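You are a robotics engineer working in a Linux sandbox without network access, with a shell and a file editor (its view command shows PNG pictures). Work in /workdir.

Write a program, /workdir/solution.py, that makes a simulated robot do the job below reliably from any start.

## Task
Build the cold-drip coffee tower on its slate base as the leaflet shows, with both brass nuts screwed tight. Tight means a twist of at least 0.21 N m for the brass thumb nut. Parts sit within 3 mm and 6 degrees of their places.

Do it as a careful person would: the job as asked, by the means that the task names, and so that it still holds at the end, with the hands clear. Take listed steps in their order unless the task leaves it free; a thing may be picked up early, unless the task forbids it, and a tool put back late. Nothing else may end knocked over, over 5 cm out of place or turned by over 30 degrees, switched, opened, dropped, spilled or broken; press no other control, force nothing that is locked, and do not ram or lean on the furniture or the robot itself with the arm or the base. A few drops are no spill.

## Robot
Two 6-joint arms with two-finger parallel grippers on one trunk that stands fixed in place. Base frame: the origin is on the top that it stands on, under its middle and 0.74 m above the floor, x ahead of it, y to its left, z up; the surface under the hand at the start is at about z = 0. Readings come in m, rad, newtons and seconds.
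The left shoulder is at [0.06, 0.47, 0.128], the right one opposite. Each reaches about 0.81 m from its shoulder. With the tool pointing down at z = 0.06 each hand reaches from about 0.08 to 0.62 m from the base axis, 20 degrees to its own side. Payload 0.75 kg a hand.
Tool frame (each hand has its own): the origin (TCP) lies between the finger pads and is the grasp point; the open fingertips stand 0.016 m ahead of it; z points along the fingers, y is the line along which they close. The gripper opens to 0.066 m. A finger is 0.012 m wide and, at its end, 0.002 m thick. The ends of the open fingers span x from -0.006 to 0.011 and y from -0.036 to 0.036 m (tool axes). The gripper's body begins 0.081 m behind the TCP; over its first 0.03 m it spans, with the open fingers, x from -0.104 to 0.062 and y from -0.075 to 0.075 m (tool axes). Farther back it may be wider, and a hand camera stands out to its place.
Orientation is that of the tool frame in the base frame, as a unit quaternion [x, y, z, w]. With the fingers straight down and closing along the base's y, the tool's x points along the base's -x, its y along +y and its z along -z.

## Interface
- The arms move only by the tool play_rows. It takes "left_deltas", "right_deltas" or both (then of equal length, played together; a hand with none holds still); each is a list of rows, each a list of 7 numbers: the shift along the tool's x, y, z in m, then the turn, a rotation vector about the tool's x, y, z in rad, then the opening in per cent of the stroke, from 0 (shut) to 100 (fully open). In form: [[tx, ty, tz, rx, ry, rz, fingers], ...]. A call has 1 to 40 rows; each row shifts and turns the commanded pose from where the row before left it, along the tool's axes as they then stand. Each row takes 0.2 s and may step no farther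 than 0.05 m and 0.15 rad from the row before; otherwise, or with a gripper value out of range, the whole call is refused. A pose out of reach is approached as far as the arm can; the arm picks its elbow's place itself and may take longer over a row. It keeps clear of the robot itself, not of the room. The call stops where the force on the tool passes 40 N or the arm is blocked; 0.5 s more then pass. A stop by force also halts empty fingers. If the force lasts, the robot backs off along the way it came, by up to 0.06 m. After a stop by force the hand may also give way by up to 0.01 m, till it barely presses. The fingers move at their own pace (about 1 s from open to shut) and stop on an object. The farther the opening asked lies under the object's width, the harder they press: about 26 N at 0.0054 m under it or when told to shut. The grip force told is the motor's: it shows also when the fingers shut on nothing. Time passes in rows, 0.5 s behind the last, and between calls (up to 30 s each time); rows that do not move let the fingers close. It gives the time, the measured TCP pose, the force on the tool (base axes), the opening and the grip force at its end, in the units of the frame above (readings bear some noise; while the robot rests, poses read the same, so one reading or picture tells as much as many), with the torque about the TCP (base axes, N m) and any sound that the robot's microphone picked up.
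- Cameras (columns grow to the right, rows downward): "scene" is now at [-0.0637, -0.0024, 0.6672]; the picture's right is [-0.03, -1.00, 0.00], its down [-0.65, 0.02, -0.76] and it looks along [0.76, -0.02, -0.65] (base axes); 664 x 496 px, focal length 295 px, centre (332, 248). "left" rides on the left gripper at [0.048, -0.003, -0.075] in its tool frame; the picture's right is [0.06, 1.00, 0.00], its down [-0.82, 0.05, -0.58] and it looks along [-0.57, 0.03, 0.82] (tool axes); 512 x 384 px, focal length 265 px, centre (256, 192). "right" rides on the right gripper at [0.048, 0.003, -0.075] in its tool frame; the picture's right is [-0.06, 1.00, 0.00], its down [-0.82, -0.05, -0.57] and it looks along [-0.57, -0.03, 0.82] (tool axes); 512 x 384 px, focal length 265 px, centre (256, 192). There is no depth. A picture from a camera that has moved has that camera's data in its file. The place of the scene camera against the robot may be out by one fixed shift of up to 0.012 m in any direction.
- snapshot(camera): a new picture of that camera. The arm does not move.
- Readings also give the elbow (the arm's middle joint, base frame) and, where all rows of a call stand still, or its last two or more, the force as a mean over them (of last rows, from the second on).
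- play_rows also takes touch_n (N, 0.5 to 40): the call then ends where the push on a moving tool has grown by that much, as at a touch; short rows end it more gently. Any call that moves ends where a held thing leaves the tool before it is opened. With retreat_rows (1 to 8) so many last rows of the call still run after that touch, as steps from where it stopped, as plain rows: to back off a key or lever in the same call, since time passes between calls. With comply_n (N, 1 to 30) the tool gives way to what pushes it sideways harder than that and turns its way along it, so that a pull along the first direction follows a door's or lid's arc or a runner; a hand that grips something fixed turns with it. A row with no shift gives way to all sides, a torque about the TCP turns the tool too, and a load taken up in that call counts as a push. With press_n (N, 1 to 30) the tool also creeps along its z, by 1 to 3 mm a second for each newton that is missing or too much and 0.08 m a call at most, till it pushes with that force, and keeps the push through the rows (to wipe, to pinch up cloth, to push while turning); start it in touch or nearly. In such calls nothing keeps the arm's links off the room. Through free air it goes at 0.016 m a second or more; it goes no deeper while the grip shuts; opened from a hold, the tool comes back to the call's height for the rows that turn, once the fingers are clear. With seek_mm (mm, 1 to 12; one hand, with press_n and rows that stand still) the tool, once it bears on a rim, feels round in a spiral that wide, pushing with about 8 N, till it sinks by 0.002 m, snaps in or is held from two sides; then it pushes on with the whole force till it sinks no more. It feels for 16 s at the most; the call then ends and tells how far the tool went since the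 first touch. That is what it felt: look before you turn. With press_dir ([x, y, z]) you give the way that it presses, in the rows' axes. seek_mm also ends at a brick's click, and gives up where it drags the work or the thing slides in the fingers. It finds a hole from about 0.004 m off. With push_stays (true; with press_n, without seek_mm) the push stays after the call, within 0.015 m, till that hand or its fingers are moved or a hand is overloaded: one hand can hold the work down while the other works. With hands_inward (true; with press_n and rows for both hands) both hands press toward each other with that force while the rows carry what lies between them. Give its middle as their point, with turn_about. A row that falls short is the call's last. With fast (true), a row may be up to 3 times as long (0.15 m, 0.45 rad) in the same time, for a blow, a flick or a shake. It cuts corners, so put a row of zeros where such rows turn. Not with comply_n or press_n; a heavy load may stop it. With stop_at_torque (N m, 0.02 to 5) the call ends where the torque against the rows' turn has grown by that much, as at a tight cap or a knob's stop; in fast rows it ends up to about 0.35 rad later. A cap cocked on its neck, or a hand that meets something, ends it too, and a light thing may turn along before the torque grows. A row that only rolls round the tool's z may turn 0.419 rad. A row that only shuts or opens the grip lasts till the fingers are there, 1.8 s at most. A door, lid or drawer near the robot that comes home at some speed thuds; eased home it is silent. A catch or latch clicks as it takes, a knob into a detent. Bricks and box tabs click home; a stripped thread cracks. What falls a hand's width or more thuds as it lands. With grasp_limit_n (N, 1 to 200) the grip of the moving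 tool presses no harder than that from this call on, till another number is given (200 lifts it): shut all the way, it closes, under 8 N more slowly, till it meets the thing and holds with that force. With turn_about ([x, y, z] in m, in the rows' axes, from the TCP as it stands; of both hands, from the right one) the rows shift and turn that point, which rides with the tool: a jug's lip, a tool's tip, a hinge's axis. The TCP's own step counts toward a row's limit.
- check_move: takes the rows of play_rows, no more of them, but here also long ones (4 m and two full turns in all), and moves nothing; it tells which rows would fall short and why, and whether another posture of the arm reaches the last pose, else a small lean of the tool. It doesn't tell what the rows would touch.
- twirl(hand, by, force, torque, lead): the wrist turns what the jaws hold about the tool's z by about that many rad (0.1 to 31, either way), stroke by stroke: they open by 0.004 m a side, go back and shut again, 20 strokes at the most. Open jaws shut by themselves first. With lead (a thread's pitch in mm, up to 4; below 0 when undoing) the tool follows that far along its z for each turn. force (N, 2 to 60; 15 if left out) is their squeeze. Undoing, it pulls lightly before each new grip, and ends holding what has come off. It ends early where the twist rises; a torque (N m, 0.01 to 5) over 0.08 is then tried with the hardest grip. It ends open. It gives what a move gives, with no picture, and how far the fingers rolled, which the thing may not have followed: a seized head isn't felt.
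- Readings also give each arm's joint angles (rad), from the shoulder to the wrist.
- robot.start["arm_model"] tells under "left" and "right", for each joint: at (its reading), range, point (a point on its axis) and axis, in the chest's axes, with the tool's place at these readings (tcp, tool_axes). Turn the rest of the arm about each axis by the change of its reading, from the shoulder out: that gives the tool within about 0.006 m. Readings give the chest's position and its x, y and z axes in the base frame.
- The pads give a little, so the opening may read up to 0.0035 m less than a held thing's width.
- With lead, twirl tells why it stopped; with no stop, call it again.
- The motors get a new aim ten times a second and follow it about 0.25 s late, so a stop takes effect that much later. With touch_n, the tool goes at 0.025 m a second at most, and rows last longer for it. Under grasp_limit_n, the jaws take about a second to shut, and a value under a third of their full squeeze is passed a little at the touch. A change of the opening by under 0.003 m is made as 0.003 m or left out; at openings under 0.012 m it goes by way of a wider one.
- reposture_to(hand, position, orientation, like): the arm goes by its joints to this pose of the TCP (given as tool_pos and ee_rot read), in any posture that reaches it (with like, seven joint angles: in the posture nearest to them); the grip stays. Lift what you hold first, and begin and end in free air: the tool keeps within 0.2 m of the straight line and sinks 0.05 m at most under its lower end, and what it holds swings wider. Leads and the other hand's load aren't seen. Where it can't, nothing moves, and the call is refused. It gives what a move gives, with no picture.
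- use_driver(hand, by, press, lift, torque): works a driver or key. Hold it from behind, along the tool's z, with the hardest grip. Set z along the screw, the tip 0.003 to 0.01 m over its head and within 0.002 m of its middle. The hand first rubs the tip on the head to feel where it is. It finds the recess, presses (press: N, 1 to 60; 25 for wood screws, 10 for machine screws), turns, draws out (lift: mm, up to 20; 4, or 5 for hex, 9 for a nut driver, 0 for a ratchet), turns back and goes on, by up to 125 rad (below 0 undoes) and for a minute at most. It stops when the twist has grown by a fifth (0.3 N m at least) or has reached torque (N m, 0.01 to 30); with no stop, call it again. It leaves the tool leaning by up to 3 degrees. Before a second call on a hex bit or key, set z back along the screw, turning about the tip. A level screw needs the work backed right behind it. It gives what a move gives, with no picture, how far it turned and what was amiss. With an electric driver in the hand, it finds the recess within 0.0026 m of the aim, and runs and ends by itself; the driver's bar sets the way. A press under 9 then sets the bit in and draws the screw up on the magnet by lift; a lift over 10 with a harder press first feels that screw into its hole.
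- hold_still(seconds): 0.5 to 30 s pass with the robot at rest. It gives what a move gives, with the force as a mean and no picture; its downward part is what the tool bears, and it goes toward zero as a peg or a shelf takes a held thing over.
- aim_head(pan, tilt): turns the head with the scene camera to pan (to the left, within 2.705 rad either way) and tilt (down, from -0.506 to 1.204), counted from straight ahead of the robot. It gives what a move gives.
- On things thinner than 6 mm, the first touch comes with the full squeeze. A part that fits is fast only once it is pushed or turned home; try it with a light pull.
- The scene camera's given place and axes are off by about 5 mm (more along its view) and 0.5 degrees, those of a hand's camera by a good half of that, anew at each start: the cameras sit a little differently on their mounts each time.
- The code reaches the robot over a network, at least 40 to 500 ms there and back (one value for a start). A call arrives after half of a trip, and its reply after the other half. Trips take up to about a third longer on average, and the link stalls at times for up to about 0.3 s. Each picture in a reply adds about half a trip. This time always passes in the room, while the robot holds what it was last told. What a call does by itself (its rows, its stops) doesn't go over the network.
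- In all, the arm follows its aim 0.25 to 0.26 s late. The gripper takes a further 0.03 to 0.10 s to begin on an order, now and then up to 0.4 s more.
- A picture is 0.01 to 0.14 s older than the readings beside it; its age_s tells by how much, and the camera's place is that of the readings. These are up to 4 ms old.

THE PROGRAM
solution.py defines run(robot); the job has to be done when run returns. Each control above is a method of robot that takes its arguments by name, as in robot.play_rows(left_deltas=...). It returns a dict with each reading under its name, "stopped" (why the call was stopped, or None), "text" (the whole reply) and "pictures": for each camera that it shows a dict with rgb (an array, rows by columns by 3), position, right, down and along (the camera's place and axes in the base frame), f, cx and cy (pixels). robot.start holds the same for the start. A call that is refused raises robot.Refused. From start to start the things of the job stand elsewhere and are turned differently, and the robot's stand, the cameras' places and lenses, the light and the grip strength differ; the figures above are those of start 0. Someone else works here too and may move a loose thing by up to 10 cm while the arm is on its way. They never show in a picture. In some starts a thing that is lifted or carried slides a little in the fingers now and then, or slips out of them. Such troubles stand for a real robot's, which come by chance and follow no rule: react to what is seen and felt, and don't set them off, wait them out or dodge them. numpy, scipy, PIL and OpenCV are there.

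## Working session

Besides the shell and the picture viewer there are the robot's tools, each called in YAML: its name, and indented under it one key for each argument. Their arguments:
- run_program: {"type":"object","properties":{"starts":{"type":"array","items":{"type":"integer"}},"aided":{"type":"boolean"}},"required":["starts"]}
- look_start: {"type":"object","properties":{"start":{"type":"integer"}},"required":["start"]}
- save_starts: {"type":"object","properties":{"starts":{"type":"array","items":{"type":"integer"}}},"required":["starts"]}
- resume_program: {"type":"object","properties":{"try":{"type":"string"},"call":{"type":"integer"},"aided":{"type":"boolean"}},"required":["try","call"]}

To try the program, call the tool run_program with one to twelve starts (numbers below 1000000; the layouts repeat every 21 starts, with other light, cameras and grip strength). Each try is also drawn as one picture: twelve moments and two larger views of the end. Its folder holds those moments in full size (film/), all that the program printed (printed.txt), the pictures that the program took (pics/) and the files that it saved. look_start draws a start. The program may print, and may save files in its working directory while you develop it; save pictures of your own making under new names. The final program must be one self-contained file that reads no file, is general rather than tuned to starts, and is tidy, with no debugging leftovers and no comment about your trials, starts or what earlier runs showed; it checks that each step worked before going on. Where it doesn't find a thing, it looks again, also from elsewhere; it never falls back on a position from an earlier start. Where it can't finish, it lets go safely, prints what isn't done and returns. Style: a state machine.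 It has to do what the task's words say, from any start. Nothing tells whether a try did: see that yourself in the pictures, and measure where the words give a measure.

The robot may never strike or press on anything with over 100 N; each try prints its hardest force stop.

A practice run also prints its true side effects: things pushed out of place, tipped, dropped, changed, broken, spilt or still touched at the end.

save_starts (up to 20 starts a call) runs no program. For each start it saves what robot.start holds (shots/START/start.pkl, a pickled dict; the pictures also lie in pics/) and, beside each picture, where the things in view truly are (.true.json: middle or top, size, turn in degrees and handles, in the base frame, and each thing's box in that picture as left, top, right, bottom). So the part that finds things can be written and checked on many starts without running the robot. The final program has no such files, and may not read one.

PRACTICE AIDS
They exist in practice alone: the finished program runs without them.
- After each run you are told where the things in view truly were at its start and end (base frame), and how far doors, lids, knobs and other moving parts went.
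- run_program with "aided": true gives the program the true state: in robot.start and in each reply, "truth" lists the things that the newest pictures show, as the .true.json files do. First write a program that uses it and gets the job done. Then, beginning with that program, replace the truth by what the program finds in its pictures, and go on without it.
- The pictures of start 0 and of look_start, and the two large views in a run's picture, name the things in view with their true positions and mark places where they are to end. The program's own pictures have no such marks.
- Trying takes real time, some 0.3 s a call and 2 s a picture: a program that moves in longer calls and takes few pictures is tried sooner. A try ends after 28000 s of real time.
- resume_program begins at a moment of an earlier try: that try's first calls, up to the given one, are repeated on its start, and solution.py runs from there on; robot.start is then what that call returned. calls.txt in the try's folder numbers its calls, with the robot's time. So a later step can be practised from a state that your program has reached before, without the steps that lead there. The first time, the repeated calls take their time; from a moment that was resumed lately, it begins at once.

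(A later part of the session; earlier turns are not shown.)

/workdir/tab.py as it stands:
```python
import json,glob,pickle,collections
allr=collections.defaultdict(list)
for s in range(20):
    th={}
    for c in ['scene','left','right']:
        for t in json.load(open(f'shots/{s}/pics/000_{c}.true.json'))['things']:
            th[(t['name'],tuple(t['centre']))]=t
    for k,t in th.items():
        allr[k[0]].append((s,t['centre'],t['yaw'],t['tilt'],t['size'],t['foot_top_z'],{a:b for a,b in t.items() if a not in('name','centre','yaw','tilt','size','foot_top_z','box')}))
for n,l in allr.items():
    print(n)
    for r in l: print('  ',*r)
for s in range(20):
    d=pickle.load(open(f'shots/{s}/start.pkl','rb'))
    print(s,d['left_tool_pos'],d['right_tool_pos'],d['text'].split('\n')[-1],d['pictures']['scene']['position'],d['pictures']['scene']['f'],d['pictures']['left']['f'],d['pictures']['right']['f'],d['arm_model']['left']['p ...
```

```bash
cd /workdir && ls -R runs/003_start0 && cat runs/003_start0/calls.txt | cut -c1-300 && cat runs/003_start0/printed.txt | cut -c1-300 | grep -v "^left\|^chest"
```

```text
runs/003_start0:
calls.txt
film
film.png
pics
printed.txt
solution.py

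runs/003_start0/film:
00_0s.png
01_0s.png
02_6s.png
03_6s.png
04_6s.png
05_6s.png
06_12s.png
07_12s.png
08_12s.png
09_12s.png
10_12s.png
11_12s.png

runs/003_start0/pics:
000_left.json
000_left.png
000_right.json
000_right.png
000_scene.json
000_scene.png
005_right.json
005_right.png
007_right.json
007_right.png
009_right.json
009_right.png
011_right.json
011_right.png
014_right.json
014_right.png
1 1.5 s play_rows
2 4.5 s play_rows
3 6.5 s play_rows
4 6.6 s snapshot
5 8.1 s play_rows
6 8.2 s snapshot
7 9.2 s play_rows
8 9.3 s snapshot
9 10.9 s play_rows
10 11.0 s snapshot
11 12.2 s play_rows
12 12.3 s snapshot
/workdir/runs/003_start0 ['.link', 'solution.py', 'printed.txt', 'pics'] True 3.13.15 (main, Aug  5 2026, 12:25:43) [GCC 15.3.0] 2
['Refused', '__class__', '__copy__', '__deepcopy__', '__delattr__', '__dict__', '__dir__', '__doc__', '__eq__', '__firstlineno__', '__format__', '__ge__', '__getattr__', '__getattribute__', '__getstate__', '__gt__', '__hash__', '__init__', '__init_subclass__', '__le__', '__lt__', '__module__', '__ne
1.2459826469421387 time_s: 1.5
right_tool_pos: [0.3968, -0.0942, 0.2617]
right_ee_rot: [0.001, 1.0, 0.0, -0.002]
right_force: [-4.2, -3.9, -1.8]
right_wrist_torque: [0.09, -0.13, -0.02]
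right_gripper_width: 0.0659
right_finger_force: 0.1
right_joint angles: [0.838, 0.754, 0.0, 0.271, 0.005, 2.121, 0.843]
right_elbow: [0.226, -0.2851, 0.3059]
right hand out of reach, approached as far as the arm can: row 4 (row 4: joint 5 at its end (1 is at the shoulder); short by 0.025 m and 0.0 rad)
right joints allow a turn about the tool's z of: [2.094, -3.84]
head pan, tilt: [-0.026, 0.709] ['stopped', 'text', 'time_s', 'left_tool_pos', 'left_ee_rot', 'left_force', 'left_wrist_torque', 'left_gripper_width', 'left_finger_force', 'left_joint angles', 'left_elbow', 'right_tool_pos', 'right_ee_rot', 'right_force', 'right_wrist_torque', 'right_gripper_width',
2.43499755859375 time_s: 4.5
right_tool_pos: [0.4164, -0.0929, 0.208]
right_ee_rot: [-0.706, 0.708, 0.003, -0.013]
right_force: [12.7, 13.1, 6.1]
right_wrist_torque: [-0.19, 0.04, -0.03]
right_gripper_width: 0.0659
right_finger_force: 0.1
right_joint angles: [0.81, 0.688, 0.0, 0.595, 0.007, 1.885, -0.756]
right_elbow: [0.223, -0.2991, 0.322]
right joints allow a turn about the tool's z of: [3.665, -2.269]
head pan, tilt: [-0.026, 0.709] ['stopped', 'text', 'time_s', 'left_tool_pos', 'left_ee_rot', 'left_force', 'left_wrist_torque', 'left_gripper_width', 'left_finger_force', 'left_joint angles', 'left_elbow', 'right_tool_pos', 'right_ee_rot', 'right_force', 'right_wrist_torque', 'right_gripper_width',
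1.5281922817230225 time_s: 6.5
right_tool_pos: [0.4155, -0.0673, 0.2086]
right_ee_rot: [0.945, -0.327, -0.002, -0.002]
right_force: [-1.0, -2.3, -0.4]
right_wrist_torque: [0.08, -0.1, -0.03]
right_gripper_width: 0.0659
right_finger_force: 0.1
right_joint angles: [0.846, 0.871, 0.0, 0.241, 0.005, 2.028, -1.628]
right_elbow: [0.2379, -0.2691, 0.276]
right hand out of reach, approached as far as the arm can: row 7 (row 7: the arm is stretched; short by 0.003 m and 0.07 rad)
right joints allow a turn about the tool's z of: [4.538, -1.396]
head pan, tilt: [-0.026, 0.709] ['stopped', 'text', 'time_s', 'left_tool_pos', 'left_ee_rot', 'left_force', 'left_wrist_torque', 'left_gripper_width', 'left_finger_force', 'left_joint angles', 'left_elbow', 'right_tool_pos', 'right_ee_rot', 'right_force', 'right_wrist_torque', 'right_gripper_width',
taken
1.1841545104980469 time_s: 8.1
right_tool_pos: [0.3837, -0.0422, 0.1947]
right_ee_rot: [0.922, -0.321, -0.21, -0.053]
right_force: [11.7, 11.0, 3.4]
right_wrist_torque: [-0.14, 0.03, 0.03]
right_gripper_width: 0.0659
right_finger_force: 0.0
right_joint angles: [0.77, 0.836, 0.0, 0.428, 0.457, 1.941, -1.548]
right_elbow: [0.249, -0.2868, 0.285]
right joints allow a turn about the tool's z of: [4.538, -1.571]
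head pan, tilt: [-0.026, 0.709] ['stopped', 'text', 'time_s', 'left_tool_pos', 'left_ee_rot', 'left_force', 'left_wrist_torque', 'left_gripper_width', 'left_finger_force', 'left_joint angles', 'left_elbow', 'right_tool_pos', 'right_ee_rot', 'right_force', 'right_wrist_torque', 'right_gripper_width',
0.7913045883178711 time_s: 9.2
right_tool_pos: [0.3838, -0.0384, 0.2072]
right_ee_rot: [0.922, -0.321, -0.208, -0.065]
right_force: [-4.8, -4.4, -1.2]
right_wrist_torque: [0.07, -0.15, -0.11]
right_gripper_width: 0.0659
right_finger_force: 0.1
right_joint angles: [0.771, 0.89, 0.0, 0.278, 0.48, 2.002, -1.503]
right_elbow: [0.2541, -0.2812, 0.2702]
right hand out of reach, approached as far as the arm can: row 1 (row 1: the arm is stretched; short by 0.033 m and 0.0 rad)
right joints allow a turn about the tool's z of: [4.538, -1.571]
head pan, tilt: [-0.026, 0.709] ['stopped', 'text', 'time_s', 'left_tool_pos', 'left_ee_rot', 'left_force', 'left_wrist_torque', 'left_gripper_width', 'left_finger_force', 'left_joint angles', 'left_elbow', 'right_tool_pos', 'right_ee_rot', 'right_force', 'right_wrist_torque', 'right_gripper_width',
1.3151476383209229 time_s: 10.9
right_tool_pos: [0.3142, -0.1314, 0.2047]
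right_ee_rot: [0.923, -0.317, -0.212, -0.061]
right_force: [6.0, 5.1, 2.2]
right_wrist_torque: [-0.04, 0.14, 0.03]
right_gripper_width: 0.0659
right_finger_force: 0.1
right_joint angles: [0.73, 0.262, 0.0, 1.365, 0.431, 1.616, -1.754]
right_elbow: [0.1609, -0.3801, 0.4021]
right joints allow a turn about the tool's z of: [4.712, -1.222]
head pan, tilt: [-0.026, 0.709] ['stopped', 'text', 'time_s', 'left_tool_pos', 'left_ee_rot', 'left_force', 'left_wrist_torque', 'left_gripper_width', 'left_finger_force', 'left_joint angles', 'left_elbow', 'right_tool_pos', 'right_ee_rot', 'right_force', 'right_wrist_torque', 'right_gripper_width',
1.0237224102020264 time_s: 12.2
right_tool_pos: [0.2399, -0.2312, 0.2061]
right_ee_rot: [0.922, -0.317, -0.211, -0.062]
right_force: [5.4, 3.4, 1.5]
right_wrist_torque: [-0.02, 0.2, 0.06]
right_gripper_width: 0.0659
right_finger_force: 0.0
right_joint angles: [0.648, -0.14, 0.0, 1.869, 0.422, 1.557, -1.871]
right_elbow: [0.0739, -0.46, 0.433]
right joints allow a turn about the tool's z of: [4.887, -1.047]
head pan, tilt: [-0.026, 0.709] ['stopped', 'text', 'time_s', 'left_tool_pos', 'left_ee_rot', 'left_force', 'left_wrist_torque', 'left_gripper_width', 'left_finger_force', 'left_joint angles', 'left_elbow', 'right_tool_pos', 'right_ee_rot', 'right_force', 'right_wrist_torque', 'right_gripper_width',
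```

View /workdir/runs/003_start0/film.png

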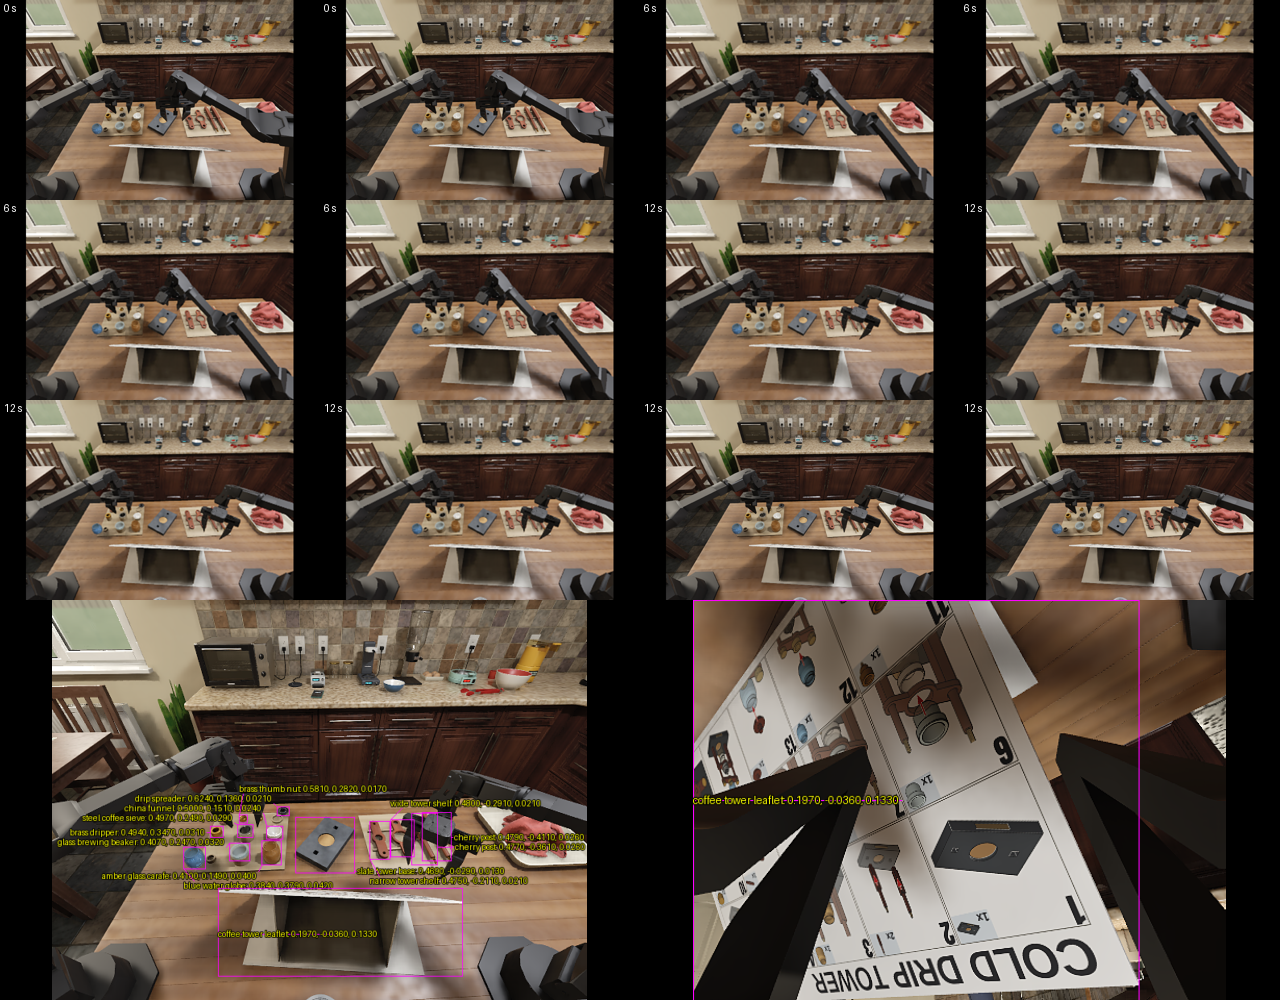

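```bash
cd /workdir && mkdir -p v && python3 -c "
from PIL import Image
ims=[Image.open(f'runs/003_start0/pics/{n}_right.png').rotate(180) for n in ['005','007','011','014']]
o=Image.new('RGB',(1536,1152))
for i,m in enumerate(ims): o.paste(m.resize((768,576),Image.LANCZOS),(i%2*768,i//2*576))
o.save('v/a.png')"; cat runs/003_start0/pics/007_right.json
```

```text
{"position": [0.4422, -0.0904, 0.2421], "right": [-0.6569, -0.7514, 0.0617], "down": [-0.3419, 0.3699, 0.8638], "along": [-0.6719, 0.5464, -0.4999], "f": 264.7, "cx": 256.0, "cy": 192.0, "age_s": 0.029}
```

View /workdir/v/a.png

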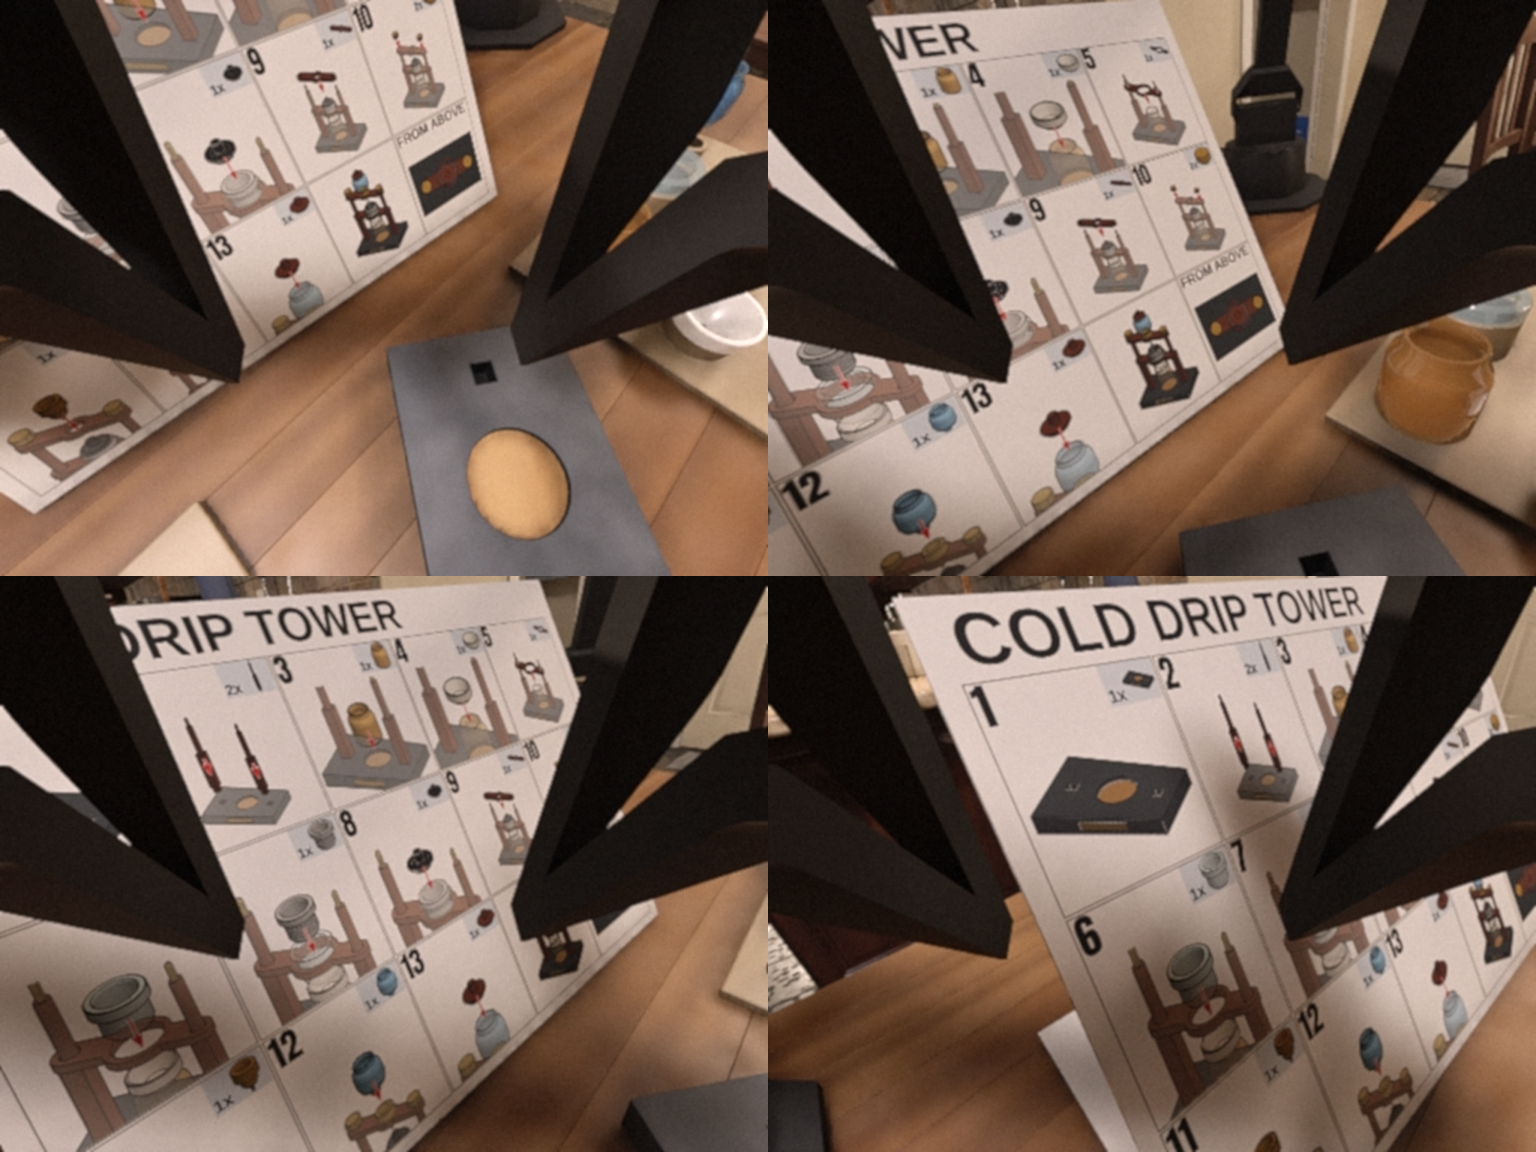

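```bash
cd /workdir
cat > kin.py <<'E'
import numpy as np
from scipy.spatial.transform import Rotation as Rot
def Rx(a): c,s=np.cos(a),np.sin(a); return np.array([[1,0,0],[0,c,-s],[0,s,c]])
def Ry(a): c,s=np.cos(a),np.sin(a); return np.array([[c,0,s],[0,1,0],[-s,0,c]])
def Rz(a): c,s=np.cos(a),np.sin(a); return np.array([[c,-s,0],[s,c,0],[0,0,1]])
SH={'left':np.array([0.06,0.47,0.128]),'right':np.array([0.06,-0.47,0.128])}
SG={'left':np.array([-1,1,1,-1,1,-1.]),'right':np.ones(6)}
UP=np.array([0.05955,0,0.3]); L1=np.linalg.norm(UP); A1=np.arctan2(UP[0],UP[2]); L2=0.3; L3=0.1997
LO=np.array([-3.05433,-1.81514,0.03491,-3.05433,-1.8326,-3.05433]); HI=np.array([3.05433,1.22173,3.10669,3.05433,2.19911,3.05433])
def q6(r,h):
    q=np.array(r[h+'_joint angles']); return q[[0,1,3,4,5,6]]*SG[h]
def q7(q,h):
    q=q*SG[h]; return [q[0],q[1],0.,q[2],q[3],q[4],q[5]]
def fk(h,q):
    R=Rz(q[0])@Ry(q[1]); e=SH[h]+R@UP; R=R@Ry(q[2]); w=e+R[:,2]*L2
    R=R@Rz(q[3])@Ry(q[4])@Rz(q[5]); return w+R[:,2]*L3,R
def ik(h,p,R):
    w=p-R[:,2]*L3-SH[h]; q1=np.arctan2(w[1],w[0]); r=np.hypot(w[0],w[1]); d=np.hypot(r,w[2])
    c=(d*d-L1*L1-L2*L2)/(2*L1*L2)
    if abs(c)>1: return []
    b=np.arccos(c); q2=np.arctan2(r,w[2])-np.arctan2(L2*np.sin(b),L1+L2*np.cos(b))-A1; q3=b+A1
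    M=(Rz(q1)@Ry(q2+q3)).T@R; out=[]
    for s in (1,-1):
        q5=s*np.arccos(np.clip(M[2,2],-1,1)); q4=np.arctan2(s*M[1,2],s*M[0,2]); q6_=np.arctan2(s*M[2,1],-s*M[2,0])
        q=np.array([q1,q2,q3,q4,q5,q6_])
        if (q>LO).all() and (q<HI).all(): out.append(q)
    return out
def pose(r,h): return np.array(r[h+'_tool_pos']), Rot.from_quat(r[h+'_ee_rot']).as_matrix()
def toolR(az,tilt,roll=0.):
    "tool leaning 'tilt' from straight down toward azimuth az; roll 0 = camera on the near/lower side"
    return Rz(az)@Ry(np.pi-tilt)@Rz(roll)
def rows(p0,R0,p1,R1,g,step=0.04,astep=0.14):
    rv=Rot.from_matrix(R0.T@R1).as_rotvec()
    n=int(max(1,np.ceil(np.linalg.norm(p1-p0)/step),np.ceil(np.linalg.norm(rv)/astep)))
    out=[];R=R0
    for i in range(n):
        out.append([float(v) for v in list(R.T@(p1-p0)/n)+list(rv/n)+[g]]); R=R@Rot.from_rotvec(rv/n).as_matrix()
    return out
def azim(h,p): return np.arctan2(p[1]-SH[h][1],p[0]-SH[h][0])
E
python3 - <<'E'
import pickle
from kin import *
for s in range(0,20,3):
    d=pickle.load(open(f'shots/{s}/start.pkl','rb'))
    for h in ['left','right']:
        q=q6(d,h); p,R=fk(h,q); pm,Rm=pose(d,h)
        print(h,(p-pm).round(4),Rot.from_matrix(R.T@Rm).as_rotvec().round(4),(ik(h,pm,Rm)[0]-q).round(3))
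for tilt in [0,10,20,30,45,60,75,90]:
    row=[]
    for z in [0.02,0.06,0.1,0.15,0.2,0.24,0.28,0.32]:
        m=0
        for r in np.arange(0.2,0.85,0.005):
            s=ik('right',SH['right']*[1,1,0]+[r,0,z],toolR(0,np.radians(tilt)))
            if s and s[0][2]>0.45 and s[0][4]<2.15: m=r
        row.append(round(float(m),3))
    print(tilt,row)
E
```

```text
left [-0.0005 -0.0002  0.0004] [ 0.0015  0.0005 -0.0011] [ 0.002  0.     0.001 -0.001 -0.002  0.001]
right [-0.0002  0.0001  0.0001] [ 0.0014 -0.0031  0.0016] [ 0.001 -0.     0.001 -0.003 -0.001  0.002]
left [-0.0002  0.0003 -0.0002] [ 0.0013 -0.0012 -0.001 ] [-0.     0.    -0.001 -0.    -0.001 -0.001]
right [-0.     -0.0001 -0.0001] [ 0.0001 -0.0011  0.001 ] [ 0.     0.    -0.001 -0.001  0.     0.001]
left [ 0.     -0.0002 -0.0002] [ 0.0001 -0.0016 -0.001 ] [-0.    -0.001  0.001  0.001 -0.001 -0.001]
right [-0.0003  0.0003 -0.0002] [-0.0006 -0.0012  0.001 ] [-0.001 -0.001  0.001 -0.001 -0.001  0.   ]
left [-0.      0.0002 -0.0001] [ 0.0006 -0.0005  0.001 ] [-0.     0.    -0.001  0.    -0.     0.001]
right [-0.0004  0.0001  0.0002] [ 0.0011 -0.0018  0.0014] [ 0.     0.     0.    -0.002 -0.001  0.001]
left [ 0.     -0.0003  0.0001] [-0.     -0.0008 -0.0013] [ 0.    -0.001  0.002  0.001 -0.001 -0.001]
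right [-0. -0. -0.] [ 0.0008 -0.0007  0.0013] [ 0.     0.    -0.001 -0.001  0.     0.002]
left [ 0.0002  0.0002 -0.0001] [ 0.0011 -0.0014  0.001 ] [-0.001 -0.001  0.001  0.    -0.002  0.   ]
right [-0.0001 -0.0003 -0.0001] [-0.     -0.0009  0.0021] [ 0.001 -0.001  0.     0.    -0.001  0.003]
left [-0.0003  0.0002  0.0002] [-0.0011 -0.0014  0.0009] [-0.001 -0.001  0.002 -0.    -0.003  0.   ]
right [ 0.0002  0.0002 -0.    ] [-0.0007 -0.0012  0.0023] [ 0.    -0.002  0.003 -0.    -0.002  0.003]
0 [0.59, 0.585, 0.575, 0.555, 0.535, 0.51, 0.485, 0.455]
10 [0.625, 0.62, 0.61, 0.59, 0.57, 0.55, 0.52, 0.49]
20 [0.66, 0.655, 0.645, 0.63, 0.61, 0.585, 0.56, 0.53]
30 [0.695, 0.69, 0.68, 0.665, 0.645, 0.625, 0.605, 0.575]
45 [0.74, 0.735, 0.73, 0.715, 0.7, 0.685, 0.665, 0.64]
60 [0.77, 0.77, 0.765, 0.76, 0.745, 0.735, 0.715, 0.695]
75 [0.775, 0.785, 0.79, 0.785, 0.78, 0.77, 0.755, 0.74]
90 [0.755, 0.775, 0.79, 0.8, 0.795, 0.79, 0.78, 0.765]
```

```bash
cd /workdir && cat > solution.py <<'E'
import sys; sys.path.insert(0,'/workdir')
from kin import *
import time
np.set_printoptions(precision=4,suppress=True,linewidth=200)
def run(robot):
    r=robot.start; h='right'
    p,R=pose(r,h)
    last=[r]
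    def go(p1,R1,tag='',pad=0,**k):
        nonlocal p,R
        rr=rows(p,R,np.array(p1),R1,100)+[[0]*6+[100]]*pad
        t=time.time()
        r=robot.play_rows(right_deltas=rr,**k)
        p,R=np.array(p1),R1
        pm,Rm=pose(r,h)
        dq=ik(h,pm,Rm)[0]-ik(h,p,R)[0]
        print(tag,len(rr),'t',r['time_s'],'err mm',((pm-p)*1000).round(1),'deg',np.degrees(Rot.from_matrix(Rm@R.T).as_rotvec()).round(2),'dq mrad',(dq*1000).round(0),r[h+'_force'],r['stopped'],'rt %.2f'%(time.time()-t))
        return r
    P=np.array([0.47,-0.15,0.2]); R0=toolR(azim(h,P),np.radians(30))
    go(P,R0,'go')
    for i in range(3): go(p,R,'zero')
    go(P+[0,0,-0.08],R0,'down')
    for i in range(3): go(p,R,'zero')
    go(p,R,'zero pad',pad=5)
    for ax in range(3):
        d=np.eye(3)[ax]*0.002
        for i in range(6): go(p+d,R,'+%d'%ax)
        for i in range(8): go(p-d,R,'-%d'%ax)
        for i in range(2): go(p+d,R,'+%d'%ax)
    for k in range(3):
        go(P,R0,'up'); go(P+[0.05,0.05,0],R0,'side'); go(P+[0,0,-0.08],R0,'down')
E
```

```text
(no output)
```

run_program:
  starts: [0]

```text
start 0: the program ran to its end; ended at 58 s after 66 calls; force stops 0; side effects: none; picture: runs/004_start0/film.png
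truly, at the start (base frame, m): slate tower base middle [0.469, -0.029, 0.013], turned 146.0 degrees; cherry post middle [0.479, -0.411, 0.026], turned 93.0 degrees; cherry post middle [0.477, -0.361, 0.026], turned 93.0 degrees; wide tower shelf middle [0.48, -0.291, 0.021], turned -177.0 degrees; narrow tower shelf middle [0.475, -0.211, 0.021], turned -177.0 degrees; amber glass carafe middle [0.41, 0.149, 0.04], turned 92.0 degrees; china funnel middle [0.5, 0.151, 0.024], turned 92.0 degrees; glass brewing beaker middle [0.407, 0.247, 0.032], turned 92.0 degrees; steel coffee sieve middle [0.497, 0.249, 0.029], turned 92.0 degrees; drip spreader middle [0.624, 0.136, 0.021], turned 25.0 degrees; brass dripper middle [0.494, 0.347, 0.031], turned 92.0 degrees; blue water globe middle [0.384, 0.379, 0.042], turned -147.0 degrees; cherry globe stopper middle [0.579, 0.35, 0.022], turned 92.0 degrees; brass thumb nut middle [0.583, 0.222, 0.017], turned 92.0 degrees; brass thumb nut middle [0.581, 0.282, 0.017], turned 92.0 degrees; coffee tower leaflet middle [0.197, -0.036, 0.133], turned 86.0 degrees
truly, at the end (base frame, m): slate tower base middle [0.469, -0.029, 0.013], turned 146.0 degrees; cherry post middle [0.479, -0.411, 0.026], turned 93.0 degrees; cherry post middle [0.477, -0.361, 0.026], turned 93.0 degrees; wide tower shelf middle [0.48, -0.291, 0.021], turned -177.0 degrees; narrow tower shelf middle [0.475, -0.211, 0.021], turned -177.0 degrees; amber glass carafe middle [0.41, 0.149, 0.04], turned 92.0 degrees; china funnel middle [0.5, 0.151, 0.024], turned 92.0 degrees; glass brewing beaker middle [0.407, 0.247, 0.032], turned 92.0 degrees; steel coffee sieve middle [0.497, 0.249, 0.029], turned 92.0 degrees; drip spreader middle [0.624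, 0.136, 0.021], turned 25.0 degrees; brass dripper middle [0.494, 0.347, 0.031], turned 92.0 degrees; blue water globe middle [0.384, 0.379, 0.042], turned -147.0 degrees; cherry globe stopper middle [0.579, 0.35, 0.022], turned 92.0 degrees; brass thumb nut middle [0.583, 0.222, 0.017], turned 92.0 degrees; brass thumb nut middle [0.581, 0.282, 0.017], turned 92.0 degrees; tower frame board middle [0.481, -0.306, 0.008], turned 93.0 degrees
dq mrad [ -4.  19.  10.  18.  -2. -10.] [1.4, 1.3, -4.7] None rt 0.82
-2 1 t 41.1 err mm [ -2.2  -1.5 -11.5] deg [-0.41  1.58 -0.11] dq mrad [-4. 16.  8. 16.  2. -9.] [2.1, 1.0, -2.9] None rt 0.73
-2 1 t 42.0 err mm [-1.4 -1.2 -8.9] deg [-0.21  1.42 -0.2 ] dq mrad [-4. 14.  4. 17.  4. -8.] [5.1, 3.9, -0.7] None rt 0.62
-2 1 t 42.8 err mm [-1.1 -0.5 -6.2] deg [ 0.02  1.11 -0.17] dq mrad [-4. 10.  2. 17.  3. -8.] [4.0, 3.8, -0.7] None rt 0.61
-2 1 t 43.6 err mm [-0.1 -0.1 -4.1] deg [ 0.19  0.94 -0.16] dq mrad [ -5.   9.  -2.  19.   5. -10.] [5.2, 4.1, 1.4] None rt 0.64
-2 1 t 44.4 err mm [ 0.1  0.1 -2.4] deg [ 0.27  0.7  -0.14] dq mrad [-4.  6. -3. 17.  4. -8.] [4.7, 2.6, 1.2] None rt 0.59
-2 1 t 45.2 err mm [-0.1 -0.4 -1.9] deg [ 0.27  0.7  -0.14] dq mrad [ -5.   4.  -2.  17.   4. -10.] [3.5, 2.7, 1.8] None rt 0.62
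-2 1 t 46.0 err mm [ 0.2 -0.1  0. ] deg [ 0.44  0.64 -0.23] dq mrad [-5.  2. -4. 19.  7. -9.] [3.2, 2.5, 2.1] None rt 0.80
-2 1 t 46.8 err mm [-0.1 -0.2  0.3] deg [ 0.48  0.54 -0.24] dq mrad [-4. -0. -2. 17.  4. -7.] [3.0, 2.9, 1.8] None rt 0.61
+2 1 t 47.6 err mm [-0.2 -0.2 -1.8] deg [ 0.55  0.68 -0.2 ] dq mrad [ -5.   3.   1.  22.  -0. -11.] [-0.8, -1.3, -0.4] None rt 0.63
+2 1 t 48.4 err mm [-1.3 -0.7 -4.7] deg [ 0.22  0.95 -0.26] dq mrad [-4.  6.  5. 18.  0. -6.] [-2.3, -3.1, -2.9] None rt 0.63
up 3 t 49.6 err mm [ -0.4  -0.1 -15.3] deg [-0.31  1.62 -0.08] dq mrad [-5. 20. 15. 16. -9. -6.] [1.0, 0.7, -4.2] None rt 0.97
side 2 t 50.6 err mm [-1.1 -2.6  0.1] deg [ 0.41  0.63 -0.12] dq mrad [-7. -8. 11. 15.  1. -5.] [-7.8, -6.7, -2.2] None rt 0.85
down 3 t 51.8 err mm [-0.1  2.6 -7.3] deg [-0.22  1.26  0.03] dq mrad [  0.  22. -13.  15.  12.  -6.] [7.4, 6.3, -1.5] None rt 1.15
up 2 t 52.8 err mm [ -3.    0.  -11.2] deg [-0.31  1.62 -0.08] dq mrad [-1. 11. 14. 14.  1. -1.] [1.5, 1.8, -4.3] None rt 0.82
side 2 t 53.9 err mm [-5.3 -2.9 -1.3] deg [ 0.41  0.63 -0.12] dq mrad [ -2. -22.  39.  12. -13.   1.] [-6.8, -5.8, -2.1] None rt 0.89
down 3 t 55.1 err mm [-3.5  4.2 -8.5] deg [-0.22  1.26  0.03] dq mrad [ 8. 18. -3.  9.  5.  5.] [6.9, 5.7, -1.3] None rt 0.94
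up 2 t 56.1 err mm [ -4.4   2.2 -15. ] deg [-0.4   1.47 -0.01] dq mrad [  6.  13.  24.   7. -13.   6.] [1.0, 1.7, -4.1] None rt 0.77
side 2 t 57.1 err mm [-3.8 -5.7 -2.8] deg [ 0.44  0.64 -0.23] dq mrad [ -8. -24.  48.  15. -19.  -5.] [-7.5, -5.8, -3.0] None rt 1.00
down 3 t 58.3 err mm [ -3.4   1.2 -10. ] deg [-0.25  1.37  0.04] dq mrad [ 2. 15.  6. 14.  1. -4.] [7.0, 5.5, -1.7] None rt 0.98
```

```bash
cd /workdir && cat $(ls -d runs/*|tail -1)/printed.txt
```

```text
go 7 t 2.0 err mm [ 2.2  0.8 -6.2] deg [-0.2   1.07 -0.26] dq mrad [ -4.  19. -12.   9.  10.  -1.] [6.4, 5.8, 1.6] None rt 1.71
zero 1 t 2.8 err mm [ 2.2  1.5 -5.9] deg [-0.07  1.11 -0.34] dq mrad [ -4.  20. -14.  10.  10.   1.] [6.4, 4.4, 1.9] None rt 0.64
zero 1 t 3.6 err mm [ 2.2  1.5 -5.9] deg [-0.07  1.11 -0.34] dq mrad [ -4.  20. -14.  10.  10.   1.] [7.6, 5.2, 1.1] None rt 0.67
zero 1 t 4.4 err mm [ 2.2  1.5 -5.9] deg [-0.07  1.11 -0.34] dq mrad [ -4.  20. -14.  10.  10.   1.] [6.8, 5.3, 2.3] None rt 0.64
down 2 t 5.4 err mm [1.5 1.1 7.2] deg [ 0.72  0.   -0.46] dq mrad [ -2.  -6. -14.   9.  12.   3.] [0.7, -0.1, 2.8] None rt 0.90
zero 1 t 6.2 err mm [0.4 0.6 5.4] deg [ 0.69  0.11 -0.45] dq mrad [-2. -7. -7. 10.  8.  3.] [-1.0, 0.5, 2.5] None rt 0.89
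zero 1 t 7.0 err mm [0.4 0.6 5.4] deg [ 0.69  0.11 -0.45] dq mrad [-2. -7. -7. 10.  8.  3.] [0.3, -1.0, 1.8] None rt 0.63
zero 1 t 7.8 err mm [0.4 0.6 5.4] deg [ 0.69  0.11 -0.45] dq mrad [-2. -7. -7. 10.  8.  3.] [-0.6, 0.1, 2.7] None rt 0.58
zero pad 6 t 9.6 err mm [0.4 0.6 5.4] deg [ 0.69  0.11 -0.45] dq mrad [-2. -7. -7. 10.  8.  3.] [-0.6, -0.5, 2.8] None rt 1.33
+0 1 t 10.4 err mm [-1.8  1.1  4.2] deg [ 0.7   0.23 -0.2 ] dq mrad [ 1. -9.  0. 13.  5. -1.] [-1.9, -0.2, 2.1] None rt 0.65
+0 1 t 11.2 err mm [-3.7  1.1  2.3] deg [ 0.47  0.38 -0.  ] dq mrad [ 3. -9.  6. 12.  4. -1.] [-3.4, -2.9, 0.7] None rt 0.64
+0 1 t 12.0 err mm [-4.5  0.1  0.7] deg [ 0.33  0.45 -0.02] dq mrad [  3. -10.  12.  10.   1.  -0.] [-6.4, -3.8, -1.8] None rt 0.87
+0 1 t 12.8 err mm [-4.4  0.5  0.6] deg [0.4  0.48 0.11] dq mrad [  2. -10.  12.  14.   0.  -5.] [-6.5, -4.3, -0.8] None rt 0.64
+0 1 t 13.6 err mm [-4.2  0.9  0.5] deg [ 0.47  0.38 -0.  ] dq mrad [ 3. -9. 12. 12. -2. -1.] [-6.8, -4.2, -1.1] None rt 0.68
+0 1 t 14.4 err mm [-4.3  1.5  0.9] deg [ 0.47  0.38 -0.  ] dq mrad [ 5. -9. 10. 11. -1.  1.] [-7.3, -4.6, -0.5] None rt 0.71
-0 1 t 15.2 err mm [-1.7  1.6  0.3] deg [0.43 0.49 0.01] dq mrad [ 1. -1. -1. 14.  4. -5.] [-0.5, 1.2, 0.0] None rt 0.72
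-0 1 t 16.0 err mm [-1.   0.5 -1.9] deg [ 0.25  0.69 -0.04] dq mrad [-2.  4. -1. 15.  5. -7.] [4.5, 3.3, 0.8] None rt 0.61
-0 1 t 16.8 err mm [ 0.   0.3 -3.7] deg [ 0.17  0.9  -0.02] dq mrad [ -4.   9.  -5.  19.   6. -12.] [5.8, 3.2, 1.2] None rt 0.67
-0 1 t 17.6 err mm [ 0.8 -0.3 -5.4] deg [ 0.08  1.02 -0.28] dq mrad [-5. 13. -5. 17.  5. -7.] [6.4, 2.8, 1.3] None rt 0.89
-0 1 t 18.4 err mm [ 0.9  0.3 -6.8] deg [ 0.03  1.15 -0.31] dq mrad [-5. 17. -7. 17.  5. -6.] [7.6, 5.3, -0.3] None rt 0.65
-0 1 t 19.2 err mm [ 0.2  0.1 -9.3] deg [-0.07  1.46 -0.28] dq mrad [-5. 21. -5. 20.  5. -9.] [9.0, 5.7, -0.8] None rt 0.66
-0 1 t 20.0 err mm [ 0.8 -0.2 -9.5] deg [-0.07  1.46 -0.28] dq mrad [ -6.  22.  -6.  21.   5. -11.] [8.4, 5.7, -0.5] None rt 0.64
-0 1 t 20.8 err mm [ 0.6 -0.2 -8.4] deg [-0.07  1.46 -0.28] dq mrad [ -6.  20.  -7.  21.   8. -11.] [7.3, 5.4, -1.2] None rt 0.65
+0 1 t 21.6 err mm [-1.4 -0.3 -8.4] deg [-0.07  1.46 -0.28] dq mrad [-3. 15.  0. 19.  6. -6.] [5.1, 4.1, -1.8] None rt 0.67
+0 1 t 22.4 err mm [-3.4 -0.3 -8.4] deg [-0.23  1.41 -0.1 ] dq mrad [-0. 10.  7. 15.  5. -4.] [-0.1, 0.5, -3.2] None rt 0.64
+1 1 t 23.2 err mm [-2.6 -1.6 -7.4] deg [-0.    1.25 -0.3 ] dq mrad [-4.  7. 10. 17.  0. -5.] [-2.1, -2.7, -2.4] None rt 0.82
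+1 1 t 24.0 err mm [-1.6 -2.  -5. ] deg [ 0.22  0.95 -0.26] dq mrad [-6.  3. 10. 19. -2. -9.] [-3.6, -3.4, -1.2] None rt 0.70
+1 1 t 24.8 err mm [-1.5 -3.  -4.2] deg [ 0.36  0.88 -0.24] dq mrad [ -8.  -1.  14.  23.  -5. -14.] [-4.6, -4.7, -1.8] None rt 0.63
+1 1 t 25.6 err mm [-0.6 -2.8 -0.4] deg [ 0.48  0.54 -0.24] dq mrad [ -8.  -5.   9.  20.  -1. -13.] [-5.3, -5.6, -1.7] None rt 0.63
+1 1 t 26.4 err mm [-0.9 -2.4  0.2] deg [ 0.51  0.43 -0.25] dq mrad [ -7.  -7.  10.  18.  -3. -10.] [-5.6, -4.4, -1.2] None rt 0.61
+1 1 t 27.2 err mm [-1.2 -2.3  0.5] deg [ 0.51  0.43 -0.25] dq mrad [-6. -8. 10. 17. -2. -9.] [-5.2, -4.9, -0.8] None rt 0.64
-1 1 t 28.0 err mm [-1.2 -0.3  0.5] deg [ 0.51  0.43 -0.25] dq mrad [-3. -4.  4. 15.  0. -4.] [-3.2, -2.7, -0.4] None rt 0.64
-1 1 t 29.0 err mm [-1.2  1.7  0.5] deg [ 0.52  0.4  -0.21] dq mrad [ 1. -0. -1. 12.  1.  1.] [-0.2, 0.2, 0.4] None rt 0.92
-1 1 t 29.8 err mm [-0.8  1.9 -0.8] deg [ 0.33  0.45 -0.02] dq mrad [ 1.  4. -4. 12.  3. -3.] [3.6, 3.1, 1.5] None rt 0.61
-1 1 t 30.6 err mm [-1.1  2.1 -2.9] deg [ 0.21  0.79 -0.03] dq mrad [ 1.  8. -5. 15.  6. -4.] [4.3, 4.5, 1.8] None rt 0.60
-1 1 t 31.4 err mm [-1.6  2.1 -4.8] deg [ 0.02  1.   -0.07] dq mrad [ 2. 11. -5. 13.  7. -1.] [6.3, 5.5, -0.5] None rt 0.57
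-1 1 t 32.2 err mm [-1.   1.9 -6.6] deg [-0.01  1.1  -0.06] dq mrad [ 0. 15. -5. 15.  5. -4.] [6.6, 5.1, -0.4] None rt 0.60
-1 1 t 33.0 err mm [-1.9  2.1 -9.1] deg [-0.22  1.26  0.03] dq mrad [ 2. 18. -2. 13.  3. -4.] [6.6, 7.5, -1.2] None rt 0.61
-1 1 t 33.8 err mm [-1.3  3.1 -9.2] deg [-0.22  1.26  0.03] dq mrad [ 3. 22. -7. 12.  5. -2.] [6.8, 6.1, -1.4] None rt 0.62
+1 1 t 34.6 err mm [-1.4  1.1 -9.2] deg [-0.22  1.26  0.03] dq mrad [-0. 18. -1. 15.  3. -7.] [3.8, 5.1, -1.5] None rt 0.85
+1 1 t 35.4 err mm [-1.4 -0.9 -9.2] deg [-0.23  1.41 -0.1 ] dq mrad [ -4.  15.   3.  18.   4. -10.] [1.9, 0.6, -2.8] None rt 0.61
+2 1 t 36.2 err mm [ -2.   -1.5 -10.9] deg [-0.39  1.62 -0.25] dq mrad [-4. 16.  5. 16.  5. -6.] [0.6, 0.6, -4.5] None rt 0.60
+2 1 t 37.0 err mm [ -2.   -1.6 -12.3] deg [-0.43  1.72 -0.24] dq mrad [-4. 19.  6. 17.  4. -7.] [0.8, 1.0, -4.9] None rt 0.62
+2 1 t 37.8 err mm [ -1.8  -1.5 -14. ] deg [-0.43  1.72 -0.24] dq mrad [-4. 21.  8. 17. -1. -7.] [1.0, 0.8, -5.0] None rt 0.59
+2 1 t 38.6 err mm [ -1.8  -1.4 -14.1] deg [-0.45  1.69 -0.1 ] dq mrad [ -5.  21.   9.  18.  -2. -11.] [0.6, 0.2, -5.7] None rt 0.62
+2 1 t 39.4 err mm [ -1.5  -1.4 -14.6] deg [-0.45  1.69 -0.1 ] dq mrad [ -5.  22.   9.  18.  -3. -11.] [1.5, 0.7, -4.3] None rt 0.59
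+2 1 t 40.2 err mm [ -2.1  -1.5 -13.8] deg [-0.45  1.69 -0.1 ] dq mrad [ -4.  19.  10.  18.  -2. -10.] [1.4, 1.3, -4.7] None rt 0.82
-2 1 t 41.1 err mm [ -2.2  -1.5 -11.5] deg [-0.41  1.58 -0.11] dq mrad [-4. 16.  8. 16.  2. -9.] [2.1, 1.0, -2.9] None rt 0.73
-2 1 t 42.0 err mm [-1.4 -1.2 -8.9] deg [-0.21  1.42 -0.2 ] dq mrad [-4. 14.  4. 17.  4. -8.] [5.1, 3.9, -0.7] None rt 0.62
-2 1 t 42.8 err mm [-1.1 -0.5 -6.2] deg [ 0.02  1.11 -0.17] dq mrad [-4. 10.  2. 17.  3. -8.] [4.0, 3.8, -0.7] None rt 0.61
-2 1 t 43.6 err mm [-0.1 -0.1 -4.1] deg [ 0.19  0.94 -0.16] dq mrad [ -5.   9.  -2.  19.   5. -10.] [5.2, 4.1, 1.4] None rt 0.64
-2 1 t 44.4 err mm [ 0.1  0.1 -2.4] deg [ 0.27  0.7  -0.14] dq mrad [-4.  6. -3. 17.  4. -8.] [4.7, 2.6, 1.2] None rt 0.59
-2 1 t 45.2 err mm [-0.1 -0.4 -1.9] deg [ 0.27  0.7  -0.14] dq mrad [ -5.   4.  -2.  17.   4. -10.] [3.5, 2.7, 1.8] None rt 0.62
-2 1 t 46.0 err mm [ 0.2 -0.1  0. ] deg [ 0.44  0.64 -0.23] dq mrad [-5.  2. -4. 19.  7. -9.] [3.2, 2.5, 2.1] None rt 0.80
-2 1 t 46.8 err mm [-0.1 -0.2  0.3] deg [ 0.48  0.54 -0.24] dq mrad [-4. -0. -2. 17.  4. -7.] [3.0, 2.9, 1.8] None rt 0.61
+2 1 t 47.6 err mm [-0.2 -0.2 -1.8] deg [ 0.55  0.68 -0.2 ] dq mrad [ -5.   3.   1.  22.  -0. -11.] [-0.8, -1.3, -0.4] None rt 0.63
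+2 1 t 48.4 err mm [-1.3 -0.7 -4.7] deg [ 0.22  0.95 -0.26] dq mrad [-4.  6.  5. 18.  0. -6.] [-2.3, -3.1, -2.9] None rt 0.63
up 3 t 49.6 err mm [ -0.4  -0.1 -15.3] deg [-0.31  1.62 -0.08] dq mrad [-5. 20. 15. 16. -9. -6.] [1.0, 0.7, -4.2] None rt 0.97
side 2 t 50.6 err mm [-1.1 -2.6  0.1] deg [ 0.41  0.63 -0.12] dq mrad [-7. -8. 11. 15.  1. -5.] [-7.8, -6.7, -2.2] None rt 0.85
down 3 t 51.8 err mm [-0.1  2.6 -7.3] deg [-0.22  1.26  0.03] dq mrad [  0.  22. -13.  15.  12.  -6.] [7.4, 6.3, -1.5] None rt 1.15
up 2 t 52.8 err mm [ -3.    0.  -11.2] deg [-0.31  1.62 -0.08] dq mrad [-1. 11. 14. 14.  1. -1.] [1.5, 1.8, -4.3] None rt 0.82
side 2 t 53.9 err mm [-5.3 -2.9 -1.3] deg [ 0.41  0.63 -0.12] dq mrad [ -2. -22.  39.  12. -13.   1.] [-6.8, -5.8, -2.1] None rt 0.89
down 3 t 55.1 err mm [-3.5  4.2 -8.5] deg [-0.22  1.26  0.03] dq mrad [ 8. 18. -3.  9.  5.  5.] [6.9, 5.7, -1.3] None rt 0.94
up 2 t 56.1 err mm [ -4.4   2.2 -15. ] deg [-0.4   1.47 -0.01] dq mrad [  6.  13.  24.   7. -13.   6.] [1.0, 1.7, -4.1] None rt 0.77
side 2 t 57.1 err mm [-3.8 -5.7 -2.8] deg [ 0.44  0.64 -0.23] dq mrad [ -8. -24.  48.  15. -19.  -5.] [-7.5, -5.8, -3.0] None rt 1.00
down 3 t 58.3 err mm [ -3.4   1.2 -10. ] deg [-0.25  1.37  0.04] dq mrad [ 2. 15.  6. 14.  1. -4.] [7.0, 5.5, -1.7] None rt 0.98
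```

```bash
cd /workdir && python3 -c "
from PIL import Image
o=Image.new('RGB',(512*3,384*3))
for i,s in enumerate([2,3,5,8,10,11,12,16,17]):
    o.paste(Image.open(f'shots/{s}/pics/000_left.png').rotate(180),(i%3*512,i//3*384))
o.save('v/a.png')
o=Image.new('RGB',(664*2,496*2))
for i,s in enumerate([3,5,11,15]):
    o.paste(Image.open(f'shots/{s}/pics/000_scene.png'),(i%2*664,i//2*496))
o.save('v/b.png')
"; MUJOCO_GL=osmesa python3 -c "
import mujoco;print(mujoco.__version__)
m=mujoco.MjModel.from_xml_string('<mujoco/>');r=mujoco.Renderer(m)" 2>&1 | tail -1;  MUJOCO_GL=egl python3 -c "
import mujoco
m=mujoco.MjModel.from_xml_string('<mujoco/>');r=mujoco.Renderer(m)" 2>&1 | tail -1; lscpu | grep -E "Model name|Flags" | cut -c1-1200; df -h /workdir | tail -1
```

```text
AttributeError: 'NoneType' object has no attribute 'glGetError'
AttributeError: 'NoneType' object has no attribute 'eglQueryString'
/dev/vda        252G  1.4G   80G   2% /bash: lscpu: command not found
```

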